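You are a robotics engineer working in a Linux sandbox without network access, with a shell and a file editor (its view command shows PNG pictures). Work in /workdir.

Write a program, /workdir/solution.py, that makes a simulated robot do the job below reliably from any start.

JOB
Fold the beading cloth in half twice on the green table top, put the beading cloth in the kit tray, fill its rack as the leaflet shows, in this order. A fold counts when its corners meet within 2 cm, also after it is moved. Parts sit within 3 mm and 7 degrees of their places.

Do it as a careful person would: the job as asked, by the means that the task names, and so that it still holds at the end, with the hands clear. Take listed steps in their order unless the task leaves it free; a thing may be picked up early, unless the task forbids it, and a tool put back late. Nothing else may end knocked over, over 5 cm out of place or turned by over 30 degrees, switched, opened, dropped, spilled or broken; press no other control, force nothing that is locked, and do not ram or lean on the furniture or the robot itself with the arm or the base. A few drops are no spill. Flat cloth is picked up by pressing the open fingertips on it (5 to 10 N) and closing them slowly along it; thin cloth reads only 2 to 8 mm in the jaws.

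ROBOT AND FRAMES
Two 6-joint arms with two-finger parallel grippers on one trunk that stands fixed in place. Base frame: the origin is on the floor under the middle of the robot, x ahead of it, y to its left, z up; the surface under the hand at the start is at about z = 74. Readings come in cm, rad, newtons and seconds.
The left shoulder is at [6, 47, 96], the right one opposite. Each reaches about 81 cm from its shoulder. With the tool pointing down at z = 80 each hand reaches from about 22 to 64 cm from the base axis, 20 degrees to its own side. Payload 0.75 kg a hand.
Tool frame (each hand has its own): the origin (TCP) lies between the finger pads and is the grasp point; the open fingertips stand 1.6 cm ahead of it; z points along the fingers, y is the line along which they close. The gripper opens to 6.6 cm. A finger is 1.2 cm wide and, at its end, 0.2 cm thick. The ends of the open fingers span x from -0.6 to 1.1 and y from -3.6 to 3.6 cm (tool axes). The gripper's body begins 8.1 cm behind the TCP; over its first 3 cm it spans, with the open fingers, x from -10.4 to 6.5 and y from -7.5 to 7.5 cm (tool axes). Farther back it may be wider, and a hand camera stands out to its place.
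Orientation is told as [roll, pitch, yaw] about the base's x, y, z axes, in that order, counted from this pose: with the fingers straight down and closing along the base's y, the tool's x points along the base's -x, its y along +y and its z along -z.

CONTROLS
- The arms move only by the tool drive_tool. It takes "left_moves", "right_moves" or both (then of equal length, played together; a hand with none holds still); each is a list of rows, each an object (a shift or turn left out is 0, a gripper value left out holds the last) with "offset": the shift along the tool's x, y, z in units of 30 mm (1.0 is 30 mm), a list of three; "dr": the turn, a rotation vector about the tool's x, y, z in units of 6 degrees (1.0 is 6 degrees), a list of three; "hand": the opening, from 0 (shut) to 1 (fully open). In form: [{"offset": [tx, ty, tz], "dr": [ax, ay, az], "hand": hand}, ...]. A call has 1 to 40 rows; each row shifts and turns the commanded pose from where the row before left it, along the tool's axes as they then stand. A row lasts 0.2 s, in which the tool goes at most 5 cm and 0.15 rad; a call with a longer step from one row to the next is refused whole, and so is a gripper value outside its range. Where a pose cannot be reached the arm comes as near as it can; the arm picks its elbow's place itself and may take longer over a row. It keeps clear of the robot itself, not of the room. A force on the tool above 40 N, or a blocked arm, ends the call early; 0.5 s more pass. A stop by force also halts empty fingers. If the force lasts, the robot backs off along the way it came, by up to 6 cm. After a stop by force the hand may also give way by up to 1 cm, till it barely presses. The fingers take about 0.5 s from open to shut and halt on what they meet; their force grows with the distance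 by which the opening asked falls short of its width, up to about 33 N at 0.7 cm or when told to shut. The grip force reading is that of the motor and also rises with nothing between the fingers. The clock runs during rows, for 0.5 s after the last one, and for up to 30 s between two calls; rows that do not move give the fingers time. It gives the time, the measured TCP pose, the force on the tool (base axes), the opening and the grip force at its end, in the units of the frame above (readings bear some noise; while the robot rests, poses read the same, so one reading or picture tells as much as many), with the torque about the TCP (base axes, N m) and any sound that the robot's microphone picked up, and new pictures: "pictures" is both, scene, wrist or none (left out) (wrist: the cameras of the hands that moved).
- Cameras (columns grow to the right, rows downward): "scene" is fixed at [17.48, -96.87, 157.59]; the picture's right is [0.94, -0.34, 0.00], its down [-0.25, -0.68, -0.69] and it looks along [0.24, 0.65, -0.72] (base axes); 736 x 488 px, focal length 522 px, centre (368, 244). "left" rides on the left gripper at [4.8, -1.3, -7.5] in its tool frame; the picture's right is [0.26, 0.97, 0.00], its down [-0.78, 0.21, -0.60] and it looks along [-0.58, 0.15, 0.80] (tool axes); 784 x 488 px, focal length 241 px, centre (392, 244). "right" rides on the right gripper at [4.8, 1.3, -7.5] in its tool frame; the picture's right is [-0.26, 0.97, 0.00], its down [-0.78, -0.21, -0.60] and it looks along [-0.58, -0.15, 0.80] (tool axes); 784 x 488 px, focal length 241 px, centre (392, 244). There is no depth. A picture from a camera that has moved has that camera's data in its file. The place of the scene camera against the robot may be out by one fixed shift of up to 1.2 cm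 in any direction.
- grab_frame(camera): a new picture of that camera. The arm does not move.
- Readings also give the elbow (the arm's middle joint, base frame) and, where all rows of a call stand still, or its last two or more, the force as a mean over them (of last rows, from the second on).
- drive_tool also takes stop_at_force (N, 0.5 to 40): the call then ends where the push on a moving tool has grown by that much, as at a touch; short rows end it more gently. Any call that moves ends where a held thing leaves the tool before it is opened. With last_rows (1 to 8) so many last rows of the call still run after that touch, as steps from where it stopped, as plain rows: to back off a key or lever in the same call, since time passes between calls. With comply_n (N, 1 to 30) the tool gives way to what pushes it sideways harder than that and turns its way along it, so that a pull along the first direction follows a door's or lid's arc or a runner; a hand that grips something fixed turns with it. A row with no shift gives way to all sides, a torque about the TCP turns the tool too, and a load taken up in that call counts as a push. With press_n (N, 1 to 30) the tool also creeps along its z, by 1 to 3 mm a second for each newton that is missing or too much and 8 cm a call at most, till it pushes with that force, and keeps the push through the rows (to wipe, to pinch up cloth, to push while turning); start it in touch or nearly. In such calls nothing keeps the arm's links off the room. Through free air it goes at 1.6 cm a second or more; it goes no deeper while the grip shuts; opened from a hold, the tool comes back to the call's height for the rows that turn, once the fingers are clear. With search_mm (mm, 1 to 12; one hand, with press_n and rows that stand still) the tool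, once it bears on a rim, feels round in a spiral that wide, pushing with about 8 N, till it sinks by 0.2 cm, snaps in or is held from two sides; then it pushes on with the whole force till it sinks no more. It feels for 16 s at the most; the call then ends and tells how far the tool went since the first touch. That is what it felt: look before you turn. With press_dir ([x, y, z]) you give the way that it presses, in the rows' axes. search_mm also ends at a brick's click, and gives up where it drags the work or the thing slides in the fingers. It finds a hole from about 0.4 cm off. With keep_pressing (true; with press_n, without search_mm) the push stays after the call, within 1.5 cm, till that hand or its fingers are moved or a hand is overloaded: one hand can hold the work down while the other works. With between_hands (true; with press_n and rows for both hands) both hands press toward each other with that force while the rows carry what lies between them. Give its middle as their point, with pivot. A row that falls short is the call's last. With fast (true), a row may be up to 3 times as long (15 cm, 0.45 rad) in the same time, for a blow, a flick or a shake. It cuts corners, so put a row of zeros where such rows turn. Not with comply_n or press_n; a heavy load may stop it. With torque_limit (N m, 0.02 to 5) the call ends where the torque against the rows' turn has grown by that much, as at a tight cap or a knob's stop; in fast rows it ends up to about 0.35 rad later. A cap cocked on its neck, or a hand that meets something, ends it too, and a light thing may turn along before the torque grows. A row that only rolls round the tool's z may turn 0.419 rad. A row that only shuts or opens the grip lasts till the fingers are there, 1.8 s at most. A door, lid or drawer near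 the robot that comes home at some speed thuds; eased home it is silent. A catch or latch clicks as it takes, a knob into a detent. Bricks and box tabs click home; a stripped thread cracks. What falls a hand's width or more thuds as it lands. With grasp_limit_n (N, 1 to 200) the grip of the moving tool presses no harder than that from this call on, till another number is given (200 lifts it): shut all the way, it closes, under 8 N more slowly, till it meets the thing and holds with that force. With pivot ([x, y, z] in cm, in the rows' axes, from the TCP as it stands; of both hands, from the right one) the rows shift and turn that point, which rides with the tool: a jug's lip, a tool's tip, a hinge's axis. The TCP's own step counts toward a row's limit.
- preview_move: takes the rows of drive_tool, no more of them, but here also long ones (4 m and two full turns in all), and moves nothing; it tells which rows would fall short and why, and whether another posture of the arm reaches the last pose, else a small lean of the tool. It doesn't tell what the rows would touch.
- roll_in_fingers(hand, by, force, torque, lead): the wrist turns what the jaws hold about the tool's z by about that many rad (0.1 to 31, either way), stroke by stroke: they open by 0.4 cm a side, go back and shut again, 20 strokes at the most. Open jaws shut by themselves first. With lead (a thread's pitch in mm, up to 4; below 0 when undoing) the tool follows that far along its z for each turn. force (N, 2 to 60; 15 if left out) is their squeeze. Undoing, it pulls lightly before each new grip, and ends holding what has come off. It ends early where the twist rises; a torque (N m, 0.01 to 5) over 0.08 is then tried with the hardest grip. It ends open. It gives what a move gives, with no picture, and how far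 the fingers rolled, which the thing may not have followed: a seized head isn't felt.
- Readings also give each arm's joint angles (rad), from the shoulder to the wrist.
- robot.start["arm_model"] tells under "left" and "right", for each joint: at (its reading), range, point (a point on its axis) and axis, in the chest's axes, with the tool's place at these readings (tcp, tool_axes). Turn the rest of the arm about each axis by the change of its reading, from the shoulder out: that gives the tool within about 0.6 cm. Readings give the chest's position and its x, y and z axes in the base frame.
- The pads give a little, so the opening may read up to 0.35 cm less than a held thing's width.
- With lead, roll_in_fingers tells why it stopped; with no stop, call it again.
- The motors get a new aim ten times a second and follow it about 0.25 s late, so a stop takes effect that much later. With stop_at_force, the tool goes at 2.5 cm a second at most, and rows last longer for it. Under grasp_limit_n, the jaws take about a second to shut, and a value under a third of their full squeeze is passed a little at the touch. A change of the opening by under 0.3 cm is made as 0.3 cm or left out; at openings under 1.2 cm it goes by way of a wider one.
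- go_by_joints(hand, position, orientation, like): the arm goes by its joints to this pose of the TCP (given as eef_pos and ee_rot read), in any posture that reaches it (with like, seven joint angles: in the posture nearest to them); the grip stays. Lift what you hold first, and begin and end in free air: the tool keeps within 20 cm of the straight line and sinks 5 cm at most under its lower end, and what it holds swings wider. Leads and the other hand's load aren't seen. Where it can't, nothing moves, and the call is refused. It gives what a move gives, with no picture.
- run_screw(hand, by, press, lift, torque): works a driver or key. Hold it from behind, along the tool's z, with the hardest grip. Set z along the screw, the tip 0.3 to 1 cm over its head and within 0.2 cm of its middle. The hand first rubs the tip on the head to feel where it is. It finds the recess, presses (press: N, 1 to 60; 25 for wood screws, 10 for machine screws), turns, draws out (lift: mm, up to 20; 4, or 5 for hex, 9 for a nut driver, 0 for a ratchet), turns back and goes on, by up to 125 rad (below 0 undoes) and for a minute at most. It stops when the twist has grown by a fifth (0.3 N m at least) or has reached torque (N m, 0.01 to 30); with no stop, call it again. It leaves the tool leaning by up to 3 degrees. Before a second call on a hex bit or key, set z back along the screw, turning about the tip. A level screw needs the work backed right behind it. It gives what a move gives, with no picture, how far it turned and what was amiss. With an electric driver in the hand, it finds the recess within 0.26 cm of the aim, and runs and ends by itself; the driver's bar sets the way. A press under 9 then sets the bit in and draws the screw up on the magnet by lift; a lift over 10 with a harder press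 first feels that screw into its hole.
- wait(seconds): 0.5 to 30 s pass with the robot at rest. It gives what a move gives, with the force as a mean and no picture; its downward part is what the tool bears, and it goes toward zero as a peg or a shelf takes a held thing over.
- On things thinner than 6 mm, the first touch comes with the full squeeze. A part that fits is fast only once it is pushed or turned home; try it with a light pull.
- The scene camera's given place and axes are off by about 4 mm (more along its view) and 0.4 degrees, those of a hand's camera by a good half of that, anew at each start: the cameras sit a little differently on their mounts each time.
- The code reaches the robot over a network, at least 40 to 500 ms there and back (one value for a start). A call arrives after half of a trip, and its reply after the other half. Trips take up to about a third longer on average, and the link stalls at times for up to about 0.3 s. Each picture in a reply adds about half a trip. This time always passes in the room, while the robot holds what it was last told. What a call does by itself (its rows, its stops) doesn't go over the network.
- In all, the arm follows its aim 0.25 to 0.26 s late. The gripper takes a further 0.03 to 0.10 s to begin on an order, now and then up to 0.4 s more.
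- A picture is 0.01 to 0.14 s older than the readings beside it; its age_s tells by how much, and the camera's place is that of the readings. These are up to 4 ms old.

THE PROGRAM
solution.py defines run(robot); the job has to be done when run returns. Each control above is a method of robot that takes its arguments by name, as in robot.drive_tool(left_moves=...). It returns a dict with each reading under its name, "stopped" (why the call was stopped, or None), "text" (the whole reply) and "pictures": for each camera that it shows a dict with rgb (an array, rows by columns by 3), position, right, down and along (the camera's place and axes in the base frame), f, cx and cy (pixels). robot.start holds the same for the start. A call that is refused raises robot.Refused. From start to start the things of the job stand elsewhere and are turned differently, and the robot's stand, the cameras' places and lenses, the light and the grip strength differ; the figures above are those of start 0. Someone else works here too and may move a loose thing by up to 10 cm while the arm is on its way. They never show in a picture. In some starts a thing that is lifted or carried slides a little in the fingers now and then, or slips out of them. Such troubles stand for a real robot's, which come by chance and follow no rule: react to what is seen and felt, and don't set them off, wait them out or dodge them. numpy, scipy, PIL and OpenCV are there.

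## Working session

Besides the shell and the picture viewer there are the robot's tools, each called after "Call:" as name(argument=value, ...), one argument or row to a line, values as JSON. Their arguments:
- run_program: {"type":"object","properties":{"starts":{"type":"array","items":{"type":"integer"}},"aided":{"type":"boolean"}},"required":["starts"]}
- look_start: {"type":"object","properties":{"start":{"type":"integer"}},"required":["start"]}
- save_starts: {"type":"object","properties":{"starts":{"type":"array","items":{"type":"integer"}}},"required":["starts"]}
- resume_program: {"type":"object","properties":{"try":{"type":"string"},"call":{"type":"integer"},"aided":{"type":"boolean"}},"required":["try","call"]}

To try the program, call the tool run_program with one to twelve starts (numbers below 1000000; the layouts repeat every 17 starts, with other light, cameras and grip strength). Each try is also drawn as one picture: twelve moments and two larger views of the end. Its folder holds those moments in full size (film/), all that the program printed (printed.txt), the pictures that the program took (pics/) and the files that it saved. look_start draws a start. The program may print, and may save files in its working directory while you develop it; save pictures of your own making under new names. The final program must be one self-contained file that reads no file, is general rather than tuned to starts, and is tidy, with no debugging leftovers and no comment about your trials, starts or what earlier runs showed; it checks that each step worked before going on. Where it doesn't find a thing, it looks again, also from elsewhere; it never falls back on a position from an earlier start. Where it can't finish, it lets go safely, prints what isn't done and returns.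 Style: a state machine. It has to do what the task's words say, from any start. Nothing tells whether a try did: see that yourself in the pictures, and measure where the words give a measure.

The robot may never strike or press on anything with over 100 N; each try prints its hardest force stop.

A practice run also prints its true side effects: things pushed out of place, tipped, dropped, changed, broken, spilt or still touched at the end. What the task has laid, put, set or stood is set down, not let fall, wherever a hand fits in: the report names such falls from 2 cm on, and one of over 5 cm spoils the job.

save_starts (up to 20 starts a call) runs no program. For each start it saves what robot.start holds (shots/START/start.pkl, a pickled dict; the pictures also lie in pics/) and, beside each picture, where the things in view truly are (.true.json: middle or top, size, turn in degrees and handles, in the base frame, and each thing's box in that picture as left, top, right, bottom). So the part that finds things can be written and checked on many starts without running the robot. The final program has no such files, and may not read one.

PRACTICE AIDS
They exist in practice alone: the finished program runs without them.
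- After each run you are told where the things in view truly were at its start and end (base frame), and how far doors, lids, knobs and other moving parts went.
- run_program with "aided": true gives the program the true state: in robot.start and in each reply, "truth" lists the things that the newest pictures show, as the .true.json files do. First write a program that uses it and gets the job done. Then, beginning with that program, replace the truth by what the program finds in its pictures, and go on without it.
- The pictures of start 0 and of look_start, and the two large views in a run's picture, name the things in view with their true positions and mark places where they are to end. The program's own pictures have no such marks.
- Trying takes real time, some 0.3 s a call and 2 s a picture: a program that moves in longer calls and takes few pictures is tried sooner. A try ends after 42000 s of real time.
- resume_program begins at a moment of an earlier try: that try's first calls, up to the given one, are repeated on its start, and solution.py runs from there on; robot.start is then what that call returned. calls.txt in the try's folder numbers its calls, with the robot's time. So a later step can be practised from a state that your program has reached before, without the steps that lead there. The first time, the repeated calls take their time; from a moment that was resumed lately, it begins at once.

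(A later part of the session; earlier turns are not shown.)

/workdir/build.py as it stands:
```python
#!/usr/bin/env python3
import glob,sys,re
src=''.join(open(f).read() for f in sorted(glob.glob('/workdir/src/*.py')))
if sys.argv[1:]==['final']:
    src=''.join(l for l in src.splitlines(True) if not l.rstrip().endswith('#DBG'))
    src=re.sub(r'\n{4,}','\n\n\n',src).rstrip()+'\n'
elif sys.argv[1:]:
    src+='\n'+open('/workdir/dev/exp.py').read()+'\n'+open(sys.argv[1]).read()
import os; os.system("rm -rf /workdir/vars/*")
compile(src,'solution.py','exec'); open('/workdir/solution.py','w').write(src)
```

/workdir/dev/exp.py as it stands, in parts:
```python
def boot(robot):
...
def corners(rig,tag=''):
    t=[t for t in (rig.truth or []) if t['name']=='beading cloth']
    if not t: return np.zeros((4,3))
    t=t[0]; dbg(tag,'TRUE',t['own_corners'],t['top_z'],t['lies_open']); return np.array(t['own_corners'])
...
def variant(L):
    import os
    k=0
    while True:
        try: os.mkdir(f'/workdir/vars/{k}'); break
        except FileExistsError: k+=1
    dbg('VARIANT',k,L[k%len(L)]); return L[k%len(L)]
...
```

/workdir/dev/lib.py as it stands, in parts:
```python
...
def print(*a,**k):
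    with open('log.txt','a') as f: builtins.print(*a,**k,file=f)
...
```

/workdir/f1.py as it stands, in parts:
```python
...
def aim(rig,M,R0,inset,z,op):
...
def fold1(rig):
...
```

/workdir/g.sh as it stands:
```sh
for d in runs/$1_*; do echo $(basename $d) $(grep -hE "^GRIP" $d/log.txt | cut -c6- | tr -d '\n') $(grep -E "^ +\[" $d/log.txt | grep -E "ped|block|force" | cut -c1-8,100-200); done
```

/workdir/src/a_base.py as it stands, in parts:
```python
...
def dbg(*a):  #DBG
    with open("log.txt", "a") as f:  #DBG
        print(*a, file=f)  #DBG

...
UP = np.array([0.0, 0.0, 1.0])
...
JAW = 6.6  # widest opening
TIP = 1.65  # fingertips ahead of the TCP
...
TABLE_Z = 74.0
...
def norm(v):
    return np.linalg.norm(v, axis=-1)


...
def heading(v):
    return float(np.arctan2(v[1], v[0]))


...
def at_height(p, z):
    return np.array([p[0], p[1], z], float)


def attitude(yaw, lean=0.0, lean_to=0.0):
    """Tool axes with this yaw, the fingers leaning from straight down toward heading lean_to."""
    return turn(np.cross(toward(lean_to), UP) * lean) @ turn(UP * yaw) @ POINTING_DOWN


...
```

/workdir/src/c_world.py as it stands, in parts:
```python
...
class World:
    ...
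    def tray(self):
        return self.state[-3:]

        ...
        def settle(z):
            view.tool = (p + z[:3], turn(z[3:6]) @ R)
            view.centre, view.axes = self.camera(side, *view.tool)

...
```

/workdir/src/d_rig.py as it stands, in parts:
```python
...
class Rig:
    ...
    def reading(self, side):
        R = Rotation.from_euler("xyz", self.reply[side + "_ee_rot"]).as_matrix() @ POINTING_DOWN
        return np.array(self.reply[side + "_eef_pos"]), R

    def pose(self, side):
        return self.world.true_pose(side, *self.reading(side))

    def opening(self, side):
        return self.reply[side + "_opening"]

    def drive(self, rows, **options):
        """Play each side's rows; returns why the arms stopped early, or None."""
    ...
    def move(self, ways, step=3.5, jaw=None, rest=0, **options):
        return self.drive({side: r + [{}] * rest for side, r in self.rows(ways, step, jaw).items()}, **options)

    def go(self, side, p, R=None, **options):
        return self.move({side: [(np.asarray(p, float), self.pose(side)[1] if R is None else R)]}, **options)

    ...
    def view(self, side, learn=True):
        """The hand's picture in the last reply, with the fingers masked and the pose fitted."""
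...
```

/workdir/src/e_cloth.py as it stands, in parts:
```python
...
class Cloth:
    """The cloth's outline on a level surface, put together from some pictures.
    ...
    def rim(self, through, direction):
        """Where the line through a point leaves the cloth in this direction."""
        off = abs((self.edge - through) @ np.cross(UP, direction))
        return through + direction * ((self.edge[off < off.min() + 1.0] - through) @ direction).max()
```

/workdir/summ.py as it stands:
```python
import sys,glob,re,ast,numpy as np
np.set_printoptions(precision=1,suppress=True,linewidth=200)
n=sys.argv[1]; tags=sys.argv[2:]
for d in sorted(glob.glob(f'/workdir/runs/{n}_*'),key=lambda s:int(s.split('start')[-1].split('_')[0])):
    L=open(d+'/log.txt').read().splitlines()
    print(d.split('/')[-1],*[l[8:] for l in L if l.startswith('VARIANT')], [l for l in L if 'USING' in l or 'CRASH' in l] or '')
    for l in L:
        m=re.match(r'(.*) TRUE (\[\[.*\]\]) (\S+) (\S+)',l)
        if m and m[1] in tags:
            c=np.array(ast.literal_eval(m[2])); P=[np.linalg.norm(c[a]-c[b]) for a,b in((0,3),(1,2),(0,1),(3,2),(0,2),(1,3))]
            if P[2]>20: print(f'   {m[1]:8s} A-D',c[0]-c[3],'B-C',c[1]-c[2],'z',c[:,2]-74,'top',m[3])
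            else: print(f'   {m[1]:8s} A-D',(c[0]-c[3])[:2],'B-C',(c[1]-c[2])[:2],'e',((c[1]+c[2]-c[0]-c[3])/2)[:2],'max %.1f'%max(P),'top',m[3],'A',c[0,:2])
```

View /workdir/v/a.png

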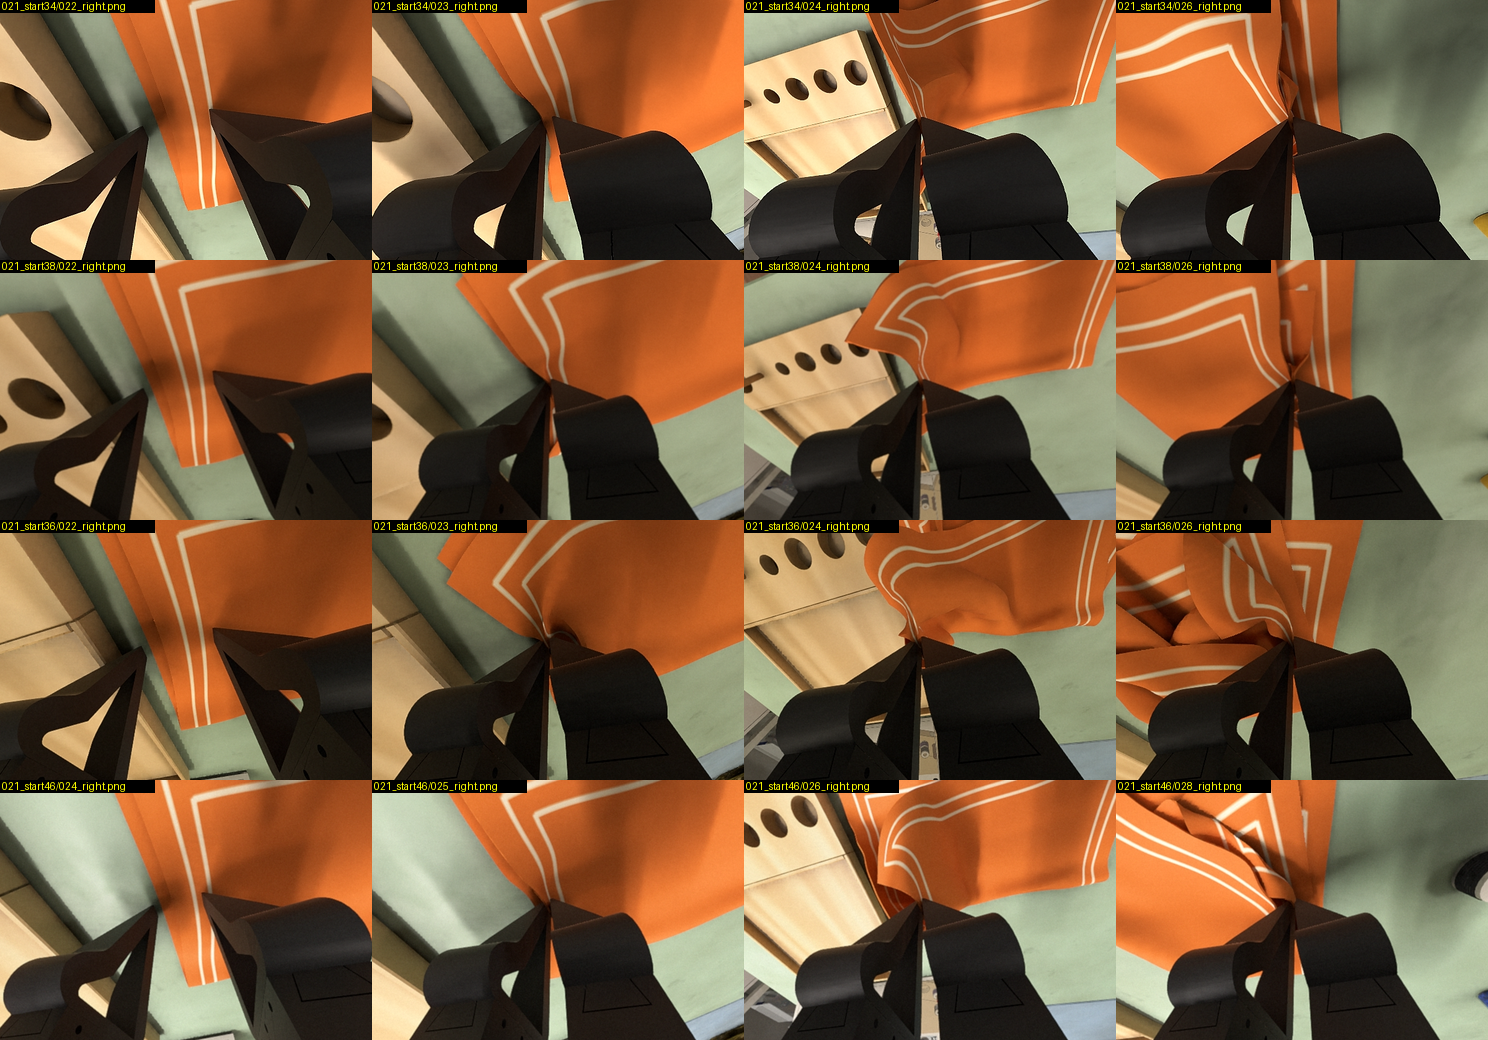

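```bash
cd /workdir
for r in 018 019; do ./g.sh $r | cut -c1-90; python3 summ.py $r FOLD2 | paste - - | cut -c1-150; done; grep -n "def fold2" -A16 e11.py | cut -c1-260; grep -n "def gather" -A10 e11.py | cut -c1-300
```

```text
018_start0
018_start1
018_start10
018_start11
018_start12
018_start13
018_start14
018_start16
018_start2
018_start3
018_start6
018_start7
018_start0 8 (1.1, True, 2.0) ['USING TRUTH']	   FOLD2    A-D [-0.7  0.9] B-C [-0.6  0.3] e [-0.8 -1.1] max 1.9 top 76.1 A [28.2  3. ]
018_start1 11 (2.8, True, 4.0) ['USING TRUTH']	   FOLD2    A-D [-0.9  3.6] B-C [-2.   0.5] e [0.2 0.2] max 3.7 top 77.4 A [31.6  5.6]
018_start2 5 (1.8, False, 2.0) ['USING TRUTH']	   FOLD2    A-D [-0.8  0.9] B-C [ 5.5 -2.8] e [ 3.2 -3. ] max 7.9 top 77.1 A [27.8  3.5]
018_start3 4 (1.1, True, 2.0) ['USING TRUTH']	   FOLD2    A-D [-0.3  0.9] B-C [-0.6  0.7] e [ 0.2 -0.8] max 1.8 top 76.2 A [28.8  3.2]
018_start6 7 (2.8, True, 4.0) ['USING TRUTH']	   FOLD2    A-D [1.7 1.4] B-C [0.4 3.7] e [ 1.  -0.4] max 5.4 top 78.0 A [29.3  3.4]
018_start7 2 (1.1, False, 4.0) ['USING TRUTH']	   FOLD2    A-D [-0.4  0.9] B-C [-0.3  0.2] e [-0.3 -1.6] max 2.3 top 76.2 A [28.1  3.2]
018_start10 0 (1.1, True, 2.0) ['USING TRUTH']	   FOLD2    A-D [-0.3  0.9] B-C [-0.4  0.8] e [ 0.1 -0.5] max 1.5 top 76.9 A [29.4  9.3]
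018_start11 9 (1.8, False, 2.0) ['USING TRUTH']	   FOLD2    A-D [-0.4  0.8] B-C [-0.7  0.7] e [ 0.1 -0.8] max 1.8 top 75.9 A [30.   4.1]
018_start12 3 (2.8, True, 4.0) ['USING TRUTH']	   FOLD2    A-D [-5.4  7.1] B-C [-1.7  0.5] e [-1.7  1.5] max 8.9 top 76.8 A [29.9  4. ]
018_start13 6 (1.1, False, 4.0) ['USING TRUTH']	   FOLD2    A-D [-0.6  1.1] B-C [-1.2  0.7] e [-0.1 -0.6] max 1.8 top 76.2 A [28.3  9.3]
018_start14 1 (1.8, False, 2.0) ['USING TRUTH']	   FOLD2    A-D [-0.8  0.8] B-C [-0.6  0.3] e [-0.8 -1.5] max 2.1 top 76.0 A [27.9  3.4]
018_start16 10 (1.1, False, 4.0) ['USING TRUTH']	   FOLD2    A-D [-0.6  0.9] B-C [-1.2  0.8] e [-0.4 -1.3] max 2.3 top 77.0 A [28.3  4. ]
019_start17
019_start18
019_start19
019_start20 [22] t 3 (right hand): the held thing left the tool; the commanded pose is now
019_start21
019_start22
019_start23
019_start25
019_start26
019_start27
019_start29
019_start30
019_start17 9 (1.3, 3.2, 1.0) 	   FOLD2    A-D [-1.   0.1] B-C [ 3. 12.] e [-0.8 -7.6] max 13.9 top 78.8 A [26.   1.5]
019_start18 11 (2.8, 3.2, 1.0) 	   FOLD2    A-D [-3.6 -4.5] B-C [7.7 7.8] e [  0.3 -12.4] max 19.3 top 79.1 A [27.7  3.4]
019_start19 2 (2.8, 4.2, 1.6) 	   FOLD2    A-D [-5.4 -5.4] B-C [-6.3 17. ] e [  4.2 -12.9] max 24.6 top 78.4 A [27.1  3.3]
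019_start20 5 (2.8, 3.2, 1.0) 	   FOLD2    A-D [-3.1  2.   0.9] B-C [0.1 0.2 0.2] z [1.  0.3 0.1 0.1] top 75.7
019_start21 8 (2.8, 4.2, 1.6) 	   FOLD2    A-D [-5.  -6.3] B-C [10.3  6. ] e [ -2.  -10.7] max 19.4 top 78.8 A [26.4  0.7]
019_start22 10 (2.0, 3.2, 1.0) 	   FOLD2    A-D [-0.6  0.8] B-C [-0.2  0.2] e [-0.  -0.4] max 1.1 top 77.5 A [28.   2.1]
019_start23 1 (2.0, 4.2, 1.6) 	   FOLD2    A-D [-0.4  0.5] B-C [-0.3  0.6] e [0.6 0.8] max 1.4 top 77.9 A [30.7  3.2]
019_start25 6 (1.3, 4.2, 1.6) 	   FOLD2    A-D [-0.4  0.7] B-C [-0.6  0.8] e [1.3 0.8] max 2.1 top 77.7 A [25.8  1.2]
019_start26 7 (2.0, 4.2, 1.6) 	   FOLD2    A-D [-0.4  0.6] B-C [-0.3  0.7] e [0.7 0. ] max 1.4 top 77.4 A [26.9  2.4]
019_start27 0 (1.3, 4.2, 1.6) 	   FOLD2    A-D [-0.2  0.9] B-C [-0.2  1. ] e [-0.1  0.9] max 1.9 top 76.6 A [33.   8.1]
019_start29 4 (2.0, 3.2, 1.0) 	   FOLD2    A-D [-24.7  12.5   0. ] B-C [-1.   2.2  0.4] z [0.1 0.8 0.4 0.1] top 75.9
019_start30 3 (1.3, 3.2, 1.0) 	   FOLD2    A-D [-2.7  1.5] B-C [ 1.7 -2.8] e [ 0.8 -2.9] max 5.9 top 77.4 A [26.7 10.4]
55:def fold2(rig,hem,gx=7.4,gy=5.0):
56-    W=rig.world; vs={h:rig.view(h) for h in SIDES}; c=Cloth(vs.values(),hem+X*8,span=26,z=74.3); dbg('own',c.corners[:,:2].ravel(),c.sure)
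57-    ey=unit(c.corners[0]-c.corners[1]); ex=np.cross(ey,UP); R=attitude(heading(ex))
58-    cr=Cloth([vs['right']],hem+X*8,span=26,z=74.3); B=cr.corners[1]; dbg('ownB',B,cr.sure)
59-    P=cr.rim(B+ex*8.0+ey*5,-ey)+ey*2.0
60-    rig.move({'left':[(np.array([33,28,96.]),attitude(0))],'right':[(P+UP*6,R)]})
61-    gather(rig,{'right':(at_height(P,TABLE_Z+0.3+TIP),R)},4.2,8); corners(rig,'pinch2')
62-    T=at_height(tip(rig,'right'),TABLE_Z); yL=max(W.tray[1]+TRAY_HALF+19,0.0); s=max(0,T[1]+28.2-yL)
63-    at=lambda O,a,z,*w: (*reaching('right',O+ey*a+UP*z,R,ex),*w)
64-    rig.move({'right':[at(T,1,4),at(T,4-s/2,9),at(T,7-s,12),at(T,12-s,13)]},step=2,rest=2,pictures='both'); tr=corners(rig,'top2')
65-    c=Cloth([rig.view('right')],hem+X*8,span=26,z=74.3); A=c.corners[0]; dbg('ownA',c.corners[:,:2].ravel(),c.sure,'expected',T+ey*(29.4-s)-ex*8)
66-    if not c.sure[0] or norm((A-T+ex*8)@ex)>2: A=np.array([min(tr[[0,3],0]),max(tr[[0,3],1]),74]); dbg('USING TRUTH')
67-    Gl=at_height(A+ex*gx-ey*gy,TABLE_Z)
68-    rig.move({'right':[at(Gl,-7,9)]},step=2,rest=1); rig.aim['right']=rig.reading('right')
69-    rig.move({'right':[at(Gl,-2,3.6),at(Gl,0,1.8)]},step=1.5,rest=1); dbg('TIP',tip(rig,'right'),Gl)
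70-    rig.move({'right':[at(Gl,1,1.8,1.5),at(Gl,2.5,2.0,3.5),at(Gl,5,2.6,4.5),at(Gl,5,8,4.5)]},step=1.2)
71-    rig.move({'right':[at(Gl-ex*1,-6,15,4.2)]},rest=2,pictures='both'); report(corners(rig,'FOLD2')); rig.view('right')
11:def gather(rig,G,op,force,lev=6,comply=True):
12-    n=lambda h:max(rig.opening(k) for k in G)/rig.opening(h)
13-    rig.settle({h:(p+UP*0.9,R) for h,(p,R) in G.items()},within=0.25,tries=3)
14-    dn=np.mean([R.T@-UP for _,R in G.values()],axis=0).tolist()
15-    rig.drive({h:[{}]*5 for h in G},press_n=force,press_dir=dn)
16-    rig.drive({h:[{}]*lev for h in G},press_n=force+2,comply_n=1,press_dir=dn)
17-    for _ in range(6):
18-        if not rig.drive({h:[{'hand':float(w)/JAW,'dr':[0,0,0.1*(-1)**i]} for i,w in enumerate(np.r_[np.linspace(rig.opening(h),1.15,10)[1:],0,0,0,0])] for h in G},press_n=force,press_dir=dn,pictures='both',**(dict(comply_n=1) if comply else {})): break
19-
20-def hang_and_lay(rig,G,hem,d,tag,slack=0.1):
21-    T={h:at_height(tip(rig,h),TABLE_Z) for h in G}; C=(T['left']+T['right'])/2; r=unit(T['left']-T['right']); half=norm(T['left']-C)-slack
```

```bash
cd /workdir && for d in runs/017_* runs/018_* runs/019_start{22,23,26,29,25,27,17,30} runs/020_*; do echo $(basename $d) $(awk '/^FOLD1 TRUE/{f=1} f&&/press_n/{print; n++} n==3{exit}' $d/log.txt | sed -E 's/.* r \[/[/; s/press_n.*//; s/ +/ /g' | sed -n '1p;3p' | tr '\n' '|') $(grep -m1 "^pinch2" $d/log.txt | python3 -c "
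import sys,re,ast
l=sys.stdin.read()
if l: c=ast.literal_eval(re.search(r'\[\[.*\]\]',l)[0]); print('zB %.1f zC %.1f'%(c[1][2]-74,c[2][2]-74))") $(grep -m1 "^FOLD1 T" $d/log.txt | python3 -c "
import sys,re,ast
l=sys.stdin.read()
if l: c=ast.literal_eval(re.search(r'\[\[.*\]\]',l)[0]); print('B',c[1][:2],'C',c[2][:2])"); done | cut -c5-190
```

```text
start0 [42.26 -4.07 75.77] -0.10 F6.8 T0.12 o4.14 g0.0 |[42.86 -3.83 75.73] 0.58 F11.4 T-0.07 o0.27 g7.1 | B [29.0, -19.9] C [29.5, -20.7]
start1 [ 37.49 -18.05 75.78] 0.37 F13.8 T0.10 o4.16 g0.1 |[ 37.61 -18.01 75.82] 0.55 F10.4 T0.01 o0.7 g28.0 | B [29.7, -19.7] C [30.2, -20.5]
start3 [29.2 -4.17 76.11] 0.41 F4.1 T-0.03 o4.25 g0.0 |[29.86 -3.29 75.94] 0.63 F10.2 T-0.06 o0.24 g32.6 | B [29.3, -18.8] C [29.9, -20.5]
start4 [42.13 -3.51 75.85] 0.31 F7.1 T0.11 o6.2 g0.1 |[42.61 -3.12 75.81] 0.53 F12.7 T0.01 o0.4 g10.4 | B [28.6, -19.6] C [28.9, -20.4]
start5 [28.36 -5.19 77.02] 0.02 F10.9 T0.25 o4.14 g0.1 |[25.68 -3.75 75.97] -0.71 F11.6 T0.10 o0.0 g25.6 | B [28.8, -19.5] C [29.4, -20.3]
start7 [ 34.23 -17.98 75.8 ] 0.60 F13.6 T0.05 o4.18 g0.0 |[ 34.4 -17.96 75.81] 0.71 F9.8 T0.02 o0.29 g23.3 | B [28.7, -18.4] C [29.5, -20.2]
start0 [ 37.33 -18.88 75.78] 0.14 F11.8 T-0.09 o4.14 g0.0 |[ 37.4 -18.79 75.77] 0.41 F10.2 T-0.11 o0.34 g8.6 | zB 2.7 zC 0.8 B [29.0, -20.3] C [29.6, -21.2]
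start1 [ 37.46 -17.26 75.79] 0.00 F11.7 T0.04 o4.21 g0.0 |[ 37.62 -17.06 75.81] 0.46 F12.4 T0.13 o0.41 g11.9 | zB 0.1 zC 0.1 B [28.7, -17.2] C [29.4, -19.1]
start10 [38.33 -9.9 75.87] 0.60 F6.1 T0.15 o4.21 g0.1 |[38.56 -9.75 75.87] 0.72 F9.7 T-0.13 o0.7 g18.6 | zB 3.7 zC 2.1 B [30.1, -11.1] C [30.5, -12.0]
start11 [ 38.34 -18.15 75.95] 0.31 F12.4 T-0.02 o4.16 g0.0 |[ 38.41 -18.12 75.93] 0.59 F10.3 T0.04 o0.86 g14.6 | zB 2.5 zC 1.2 B [30.2, -19.6] C [30.5, -20.4]
start12 [ 37.67 -18.58 75.71] -0.02 F13.6 T0.00 o4.17 g0.0 |[ 37.86 -18.48 75.69] 0.67 F10.4 T-0.08 o0.3 g33.0 | zB 0.1 zC 0.1 B [29.3, -20.0] C [30.0, -21.4]
start13 [ 36.97 -10.18 75.76] 0.36 F12.1 T0.09 o4.16 g0.0 |[ 37.07 -10.05 75.73] 0.70 F11.3 T0.07 o0.76 g21.5 | zB 4.1 zC 1.2 B [28.5, -11.3] C [29.3, -12.3]
start14 [ 37.26 -15.27 75.8 ] -0.09 F12.2 T-0.08 o4.22 g0.1 |[ 37.48 -14.9 75.8 ] 0.84 F9.5 T-0.05 o0.32 g7.7 | zB 2.8 zC 1.1 B [29.1, -16.7] C [29.8, -17.5]
start16 [ 37.61 -14.79 75.67] 0.08 F9.3 T0.02 o4.21 g0.1 |[ 37.72 -14.6 75.68] 0.42 F8.7 T-0.15 o0.81 g20.0 | zB 2.6 zC 1.7 B [29.1, -16.7] C [29.9, -17.4]
start2 [ 37.4 -14.22 75.74] 0.08 F11.3 T0.02 o4.2 g0.0 |[ 37.55 -13.97 75.76] 0.66 F10.7 T0.13 o0.78 g22.3 | zB 4.8 zC 2.0 B [29.3, -16.2] C [29.9, -16.9]
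start3 [ 37.15 -18.32 75.74] 0.03 F14.8 T-0.02 o4.15 g0.0 |[ 37.29 -18.07 75.77] 0.57 F11.3 T0.08 o0.78 g21.3 | zB 1.2 zC 0.6 B [29.4, -20.0] C [29.8, -20.8]
start6 [ 38.74 -13.86 75.78] 0.28 F12.7 T-0.05 o4.22 g0.0 |[ 38.81 -13.71 75.85] 0.68 F10.5 T-0.01 o0.8 g33.0 | zB 0.1 zC 0.1 B [30.3, -14.0] C [30.7, -16.5]
start7 [ 37.1 -18.43 75.82] 0.33 F13.9 T-0.01 o4.16 g0.1 |[ 37.25 -18.22 75.81] 0.72 F11.9 T0.02 o1.06 g22.1 | zB 2.0 zC 0.1 B [28.8, -19.9] C [29.3, -20.8]
start22 [ 36.98 -18.23 75.91] 0.22 F12.2 T-0.04 o4.15 g0.1 |[ 37.08 -17.98 75.9 ] 0.68 F10.5 T-0.16 o0.99 g24.2 | zB 3.4 zC 0.1 B [28.9, -19.6] C [29.3, -20.4]
start23 [ 39.05 -14.61 75.71] 0.16 F12.2 T0.07 o4.15 g0.0 |[ 39.2 -14.44 75.7 ] 0.61 F9.9 T-0.14 o0.79 g30.3 | zB 1.5 zC 1.0 B [31.1, -16.3] C [31.4, -17.1]
start26 [ 36.55 -17.96 75.9 ] 0.41 F14.1 T0.08 o4.17 g0.0 |[ 36.6 -17.86 75.89] 0.64 F10.0 T-0.11 o0.42 g8.1 | zB 2.5 zC 2.1 B [28.5, -19.3] C [28.8, -20.1]
start29 [ 37.22 -26.83 76.09] -0.05 F19.3 T0.59 o4.22 g1.6 |[ 37.41 -27.31 76.11] -1.44 F11.5 T-0.07 o0.48 g33.4 | zB 2.5 zC 0.1 B [31.3, -27.3] C [32.1, -28.4]
start25 [ 37.27 -18.79 75.81] 0.71 F14.6 T-0.10 o4.18 g0.0 |[ 37.33 -18.48 75.84] 1.30 F11.5 T-0.07 o0.33 g20.0 | zB 0.2 zC 0.6 B [28.8, -19.6] C [29.2, -20.5]
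start27 [ 39.79 -10.2 75.86] 0.90 F4.9 T0.04 o4.18 g0.0 |[40.02 -9.81 75.91] 1.76 F10.3 T-0.19 o0.35 g12.4 | zB 0.2 zC 0.1 B [31.2, -10.9] C [31.5, -11.8]
start17 [ 36.94 -18.96 75.75] 0.45 F15.1 T-0.13 o4.21 g0.1 |[ 37.17 -18.71 75.77] 1.62 F10.4 T-0.12 o0.38 g5.2 | zB 0.1 zC 0.3 B [28.9, -19.9] C [29.5, -20.7]
start30 [ 37.12 -10.38 75.87] 0.34 F9.4 T-0.04 o4.16 g0.0 |[ 37.29 -10.1 75.91] 0.80 F8.6 T-0.14 o0.22 g33.4 | zB 0.8 zC 0.1 B [29.1, -11.2] C [29.4, -12.2]
start34 [ 37.05 -18.59 75.7 ] 0.34 F13.4 T-0.14 o4.18 g0.1 |[ 37.14 -18.48 75.7 ] 0.66 F9.8 T0.01 o0.34 g5.3 | zB 1.8 zC 1.2 B [29.0, -20.1] C [29.2, -20.9]
start35 [ 36.98 -18.26 75.83] 0.36 F14.5 T0.13 o4.2 g0.1 |[ 37.03 -18.26 75.83] 0.59 F10.0 T-0.07 o0.32 g30.1 | zB 0.8 zC 0.1 B [29.2, -20.0] C [29.4, -20.8]
start36 [ 36.91 -14.19 75.81] 0.48 F14.3 T0.11 o4.18 g0.2 |[ 37.02 -14.06 75.84] 0.78 F10.3 T-0.07 o0.42 g10.3 | zB 1.4 zC 0.1 B [28.7, -15.9] C [29.1, -16.7]
start37 [ 36.68 -18.29 75.77] 0.02 F15.2 T0.02 o4.16 g0.2 |[ 36.84 -18.21 75.8 ] 0.42 F10.3 T0.06 o0.38 g33.3 | zB 0.2 zC 0.1 B [29.0, -20.0] C [29.3, -20.8]
start40 [ 39.01 -14.4 75.75] 0.43 F11.0 T0.09 o4.21 g0.1 |[ 39.08 -14.18 75.75] 0.82 F10.1 T-0.14 o1.01 g31.5 | zB 3.0 zC 0.1 B [31.0, -15.9] C [31.2, -16.8]
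start41 [ 37.01 -18.22 75.87] 0.25 F14.8 T-0.05 o4.22 g0.1 |[ 37.13 -18.25 75.88] 0.59 F10.8 T-0.00 o0.3 g32.9 | zB 0.7 zC 0.1 B [28.8, -20.1] C [29.0, -20.9]
start44 [39.03 -9.17 76.04] 0.63 F10.2 T0.19 o4.16 g0.1 |[39.21 -8.99 76.04] 0.97 F9.8 T0.04 o1.09 g22.9 | zB 4.1 zC 3.7 B [30.8, -10.6] C [31.1, -11.5]
start45 [ 39.97 -18.9 75.92] 0.62 F14.8 T-0.00 o4.16 g0.2 |[ 40.03 -18.81 75.92] 0.69 F9.2 T-0.18 o1.07 g28.8 | zB 2.2 zC 0.1 B [31.9, -20.4] C [32.3, -21.2]
start46 [ 36.83 -18.53 75.7 ] 0.27 F16.1 T0.08 o4.23 g0.1 |[ 37.05 -18.42 75.71] 0.56 F10.0 T0.03 o0.36 g31.5 | zB 1.1 zC 0.2 B [28.8, -20.8] C [29.4, -21.6]
start47 [36.54 -9.22 75.88] 0.42 F4.9 T0.12 o4.24 g0.0 |[36.81 -8.92 75.88] 1.12 F8.9 T-0.14 o0.36 g12.9 | zB 1.7 zC 0.4 B [28.5, -10.7] C [28.7, -11.4]
start48 [ 36.86 -14.5 75.74] 0.27 F8.7 T-0.01 o4.19 g0.1 |[ 37.23 -14.03 75.73] 1.01 F9.9 T0.08 o0.98 g32.5 | zB 3.8 zC 0.4 B [29.1, -16.1] C [29.4, -17.0]
start49 [ 36.96 -17.81 75.83] 0.10 F12.6 T-0.06 o4.2 g0.2 |[ 37.1 -17.65 75.83] 0.62 F9.1 T-0.12 o0.85 g14.9 | zB 3.5 zC 2.1 B [28.6, -19.4] C [28.8, -20.3]
```

```bash
cd /workdir && cp f1.py e15.py && cat >> e15.py <<'E'
def nip(rig,edge,inward,outer,op,force,lean,shift=1.0,side='right'):
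    R=attitude(heading(inward)-np.pi/2,np.radians(lean),heading(inward)); p=at_height(edge+inward*(outer+op/2),TABLE_Z+0.15+TIP)
    rig.move({side:[(p+UP*4,R)]},jaw=op)
    rig.settle({side:(p+UP*1.0,R)},within=0.2,tries=3)
    rig.drive({side:[{}]*4},press_n=force)
    rig.drive({side:[{}]*6},press_n=max(force,10),comply_n=1,pictures='wrist')
    p0,R0=rig.pose(side); ws=np.linspace(op,1.15,int((op-1.15)/0.33)+1); d=(ws[0]-ws[1])/2*shift
    rows=[{'hand':float(w)/JAW,'offset':[0,d/3,0],'dr':[0,0,0.1*(-1)**i]} for i,w in enumerate(ws[1:])]+[{'hand':0,'offset':[0,0.1*shift/3,0],'dr':[0,0,0.1*(-1)**i]} for i in range(4)]
    rig.drive({side:rows},press_n=force,pictures='both'); p1,R1=rig.pose(side)
    return dict(out=(p0-edge)@inward-op/2,z=p0[2]-TIP-74,r0=np.degrees(R0[2,1]),r1=np.degrees(R1[2,1]),mv=(p1-p0)@inward,o=rig.opening(side))
VS=dict(A=(2.5,-.5,4.6,10,1.2,1),B=(2.5,-.5,4.6,20,1.2,1),C=(8,-.5,4.6,20,1.2,1),D=(2.5,.45,4.2,10,.5,1),E=(2.5,.45,4.2,20,.5,1),F=(2.5,-.5,3.4,14,1.5,1),G=(2.5,0,4.2,8,0,0),H=(5,-.5,4.6,14,1.2,1))
def main(robot):
    k=variant(list(range(12))); rig=boot(robot); hem=fold1(rig); v=rig.view('right'); rig.go('left',[33,28,96.],attitude(0)); at=hem+X*8-Y*8
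    for n in range(6):
        V='ABCDEFGH'[(k+3*n+k//8*4*(n>0))%8]; s,outer,op,force,lean,shift=VS[V]
        c=Cloth([v],at,span=20,z=74.2); ex,ey=c.ahead,c.left; B=c.corners[1]; P=c.rim(B+ex*s+ey*4,-ey); t0=corners(rig)
        r=nip(rig,P,ey,outer,op,force,lean,shift); t1=corners(rig); T,R=rig.pose('right'); R=attitude(heading(ex))
        rig.move({'right':[(T+ey*1+UP*4,R),(T+ey*3+UP*8,R)]},step=2,rest=1,pictures='both'); t2=corners(rig); o2=rig.opening('right')
        rig.move({'right':[(T+UP*3,R)]},step=2); rig.aim['right']=rig.reading('right')
        rig.move({'right':[(T+UP*0.8,R),(T+UP*0.8-ey*0.5,R,1.6),(T+UP*0.9-ey*2,R,4.2),(T+UP*2-ey*3.5,R,4.2),(T+UP*6-ey*3.5,R),(at_height(B+ex*4+ey*3,90),attitude(0))]},step=2.2,rest=2,pictures='both'); t3=corners(rig); v=rig.view('right')
        dbg('TEST',V,n,' '.join(f'{a} {b:.2f}' for a,b in r.items()),o2,'before',(t0[1]-t0[2])[:2],'pinch',t1[1]-t1[2],'dA %.1f'%(t1[0]-t0[0])[1],'lift z',t2[1:3,2]-74,'d %.1f'%norm(t2[1]-t2[2]),'after',t3[1]-t3[2],'call',rig.calls)
        if norm(t3[1]-t3[2])>2.5: break
E
./build.py e15.py
```

```text
(no output)
```

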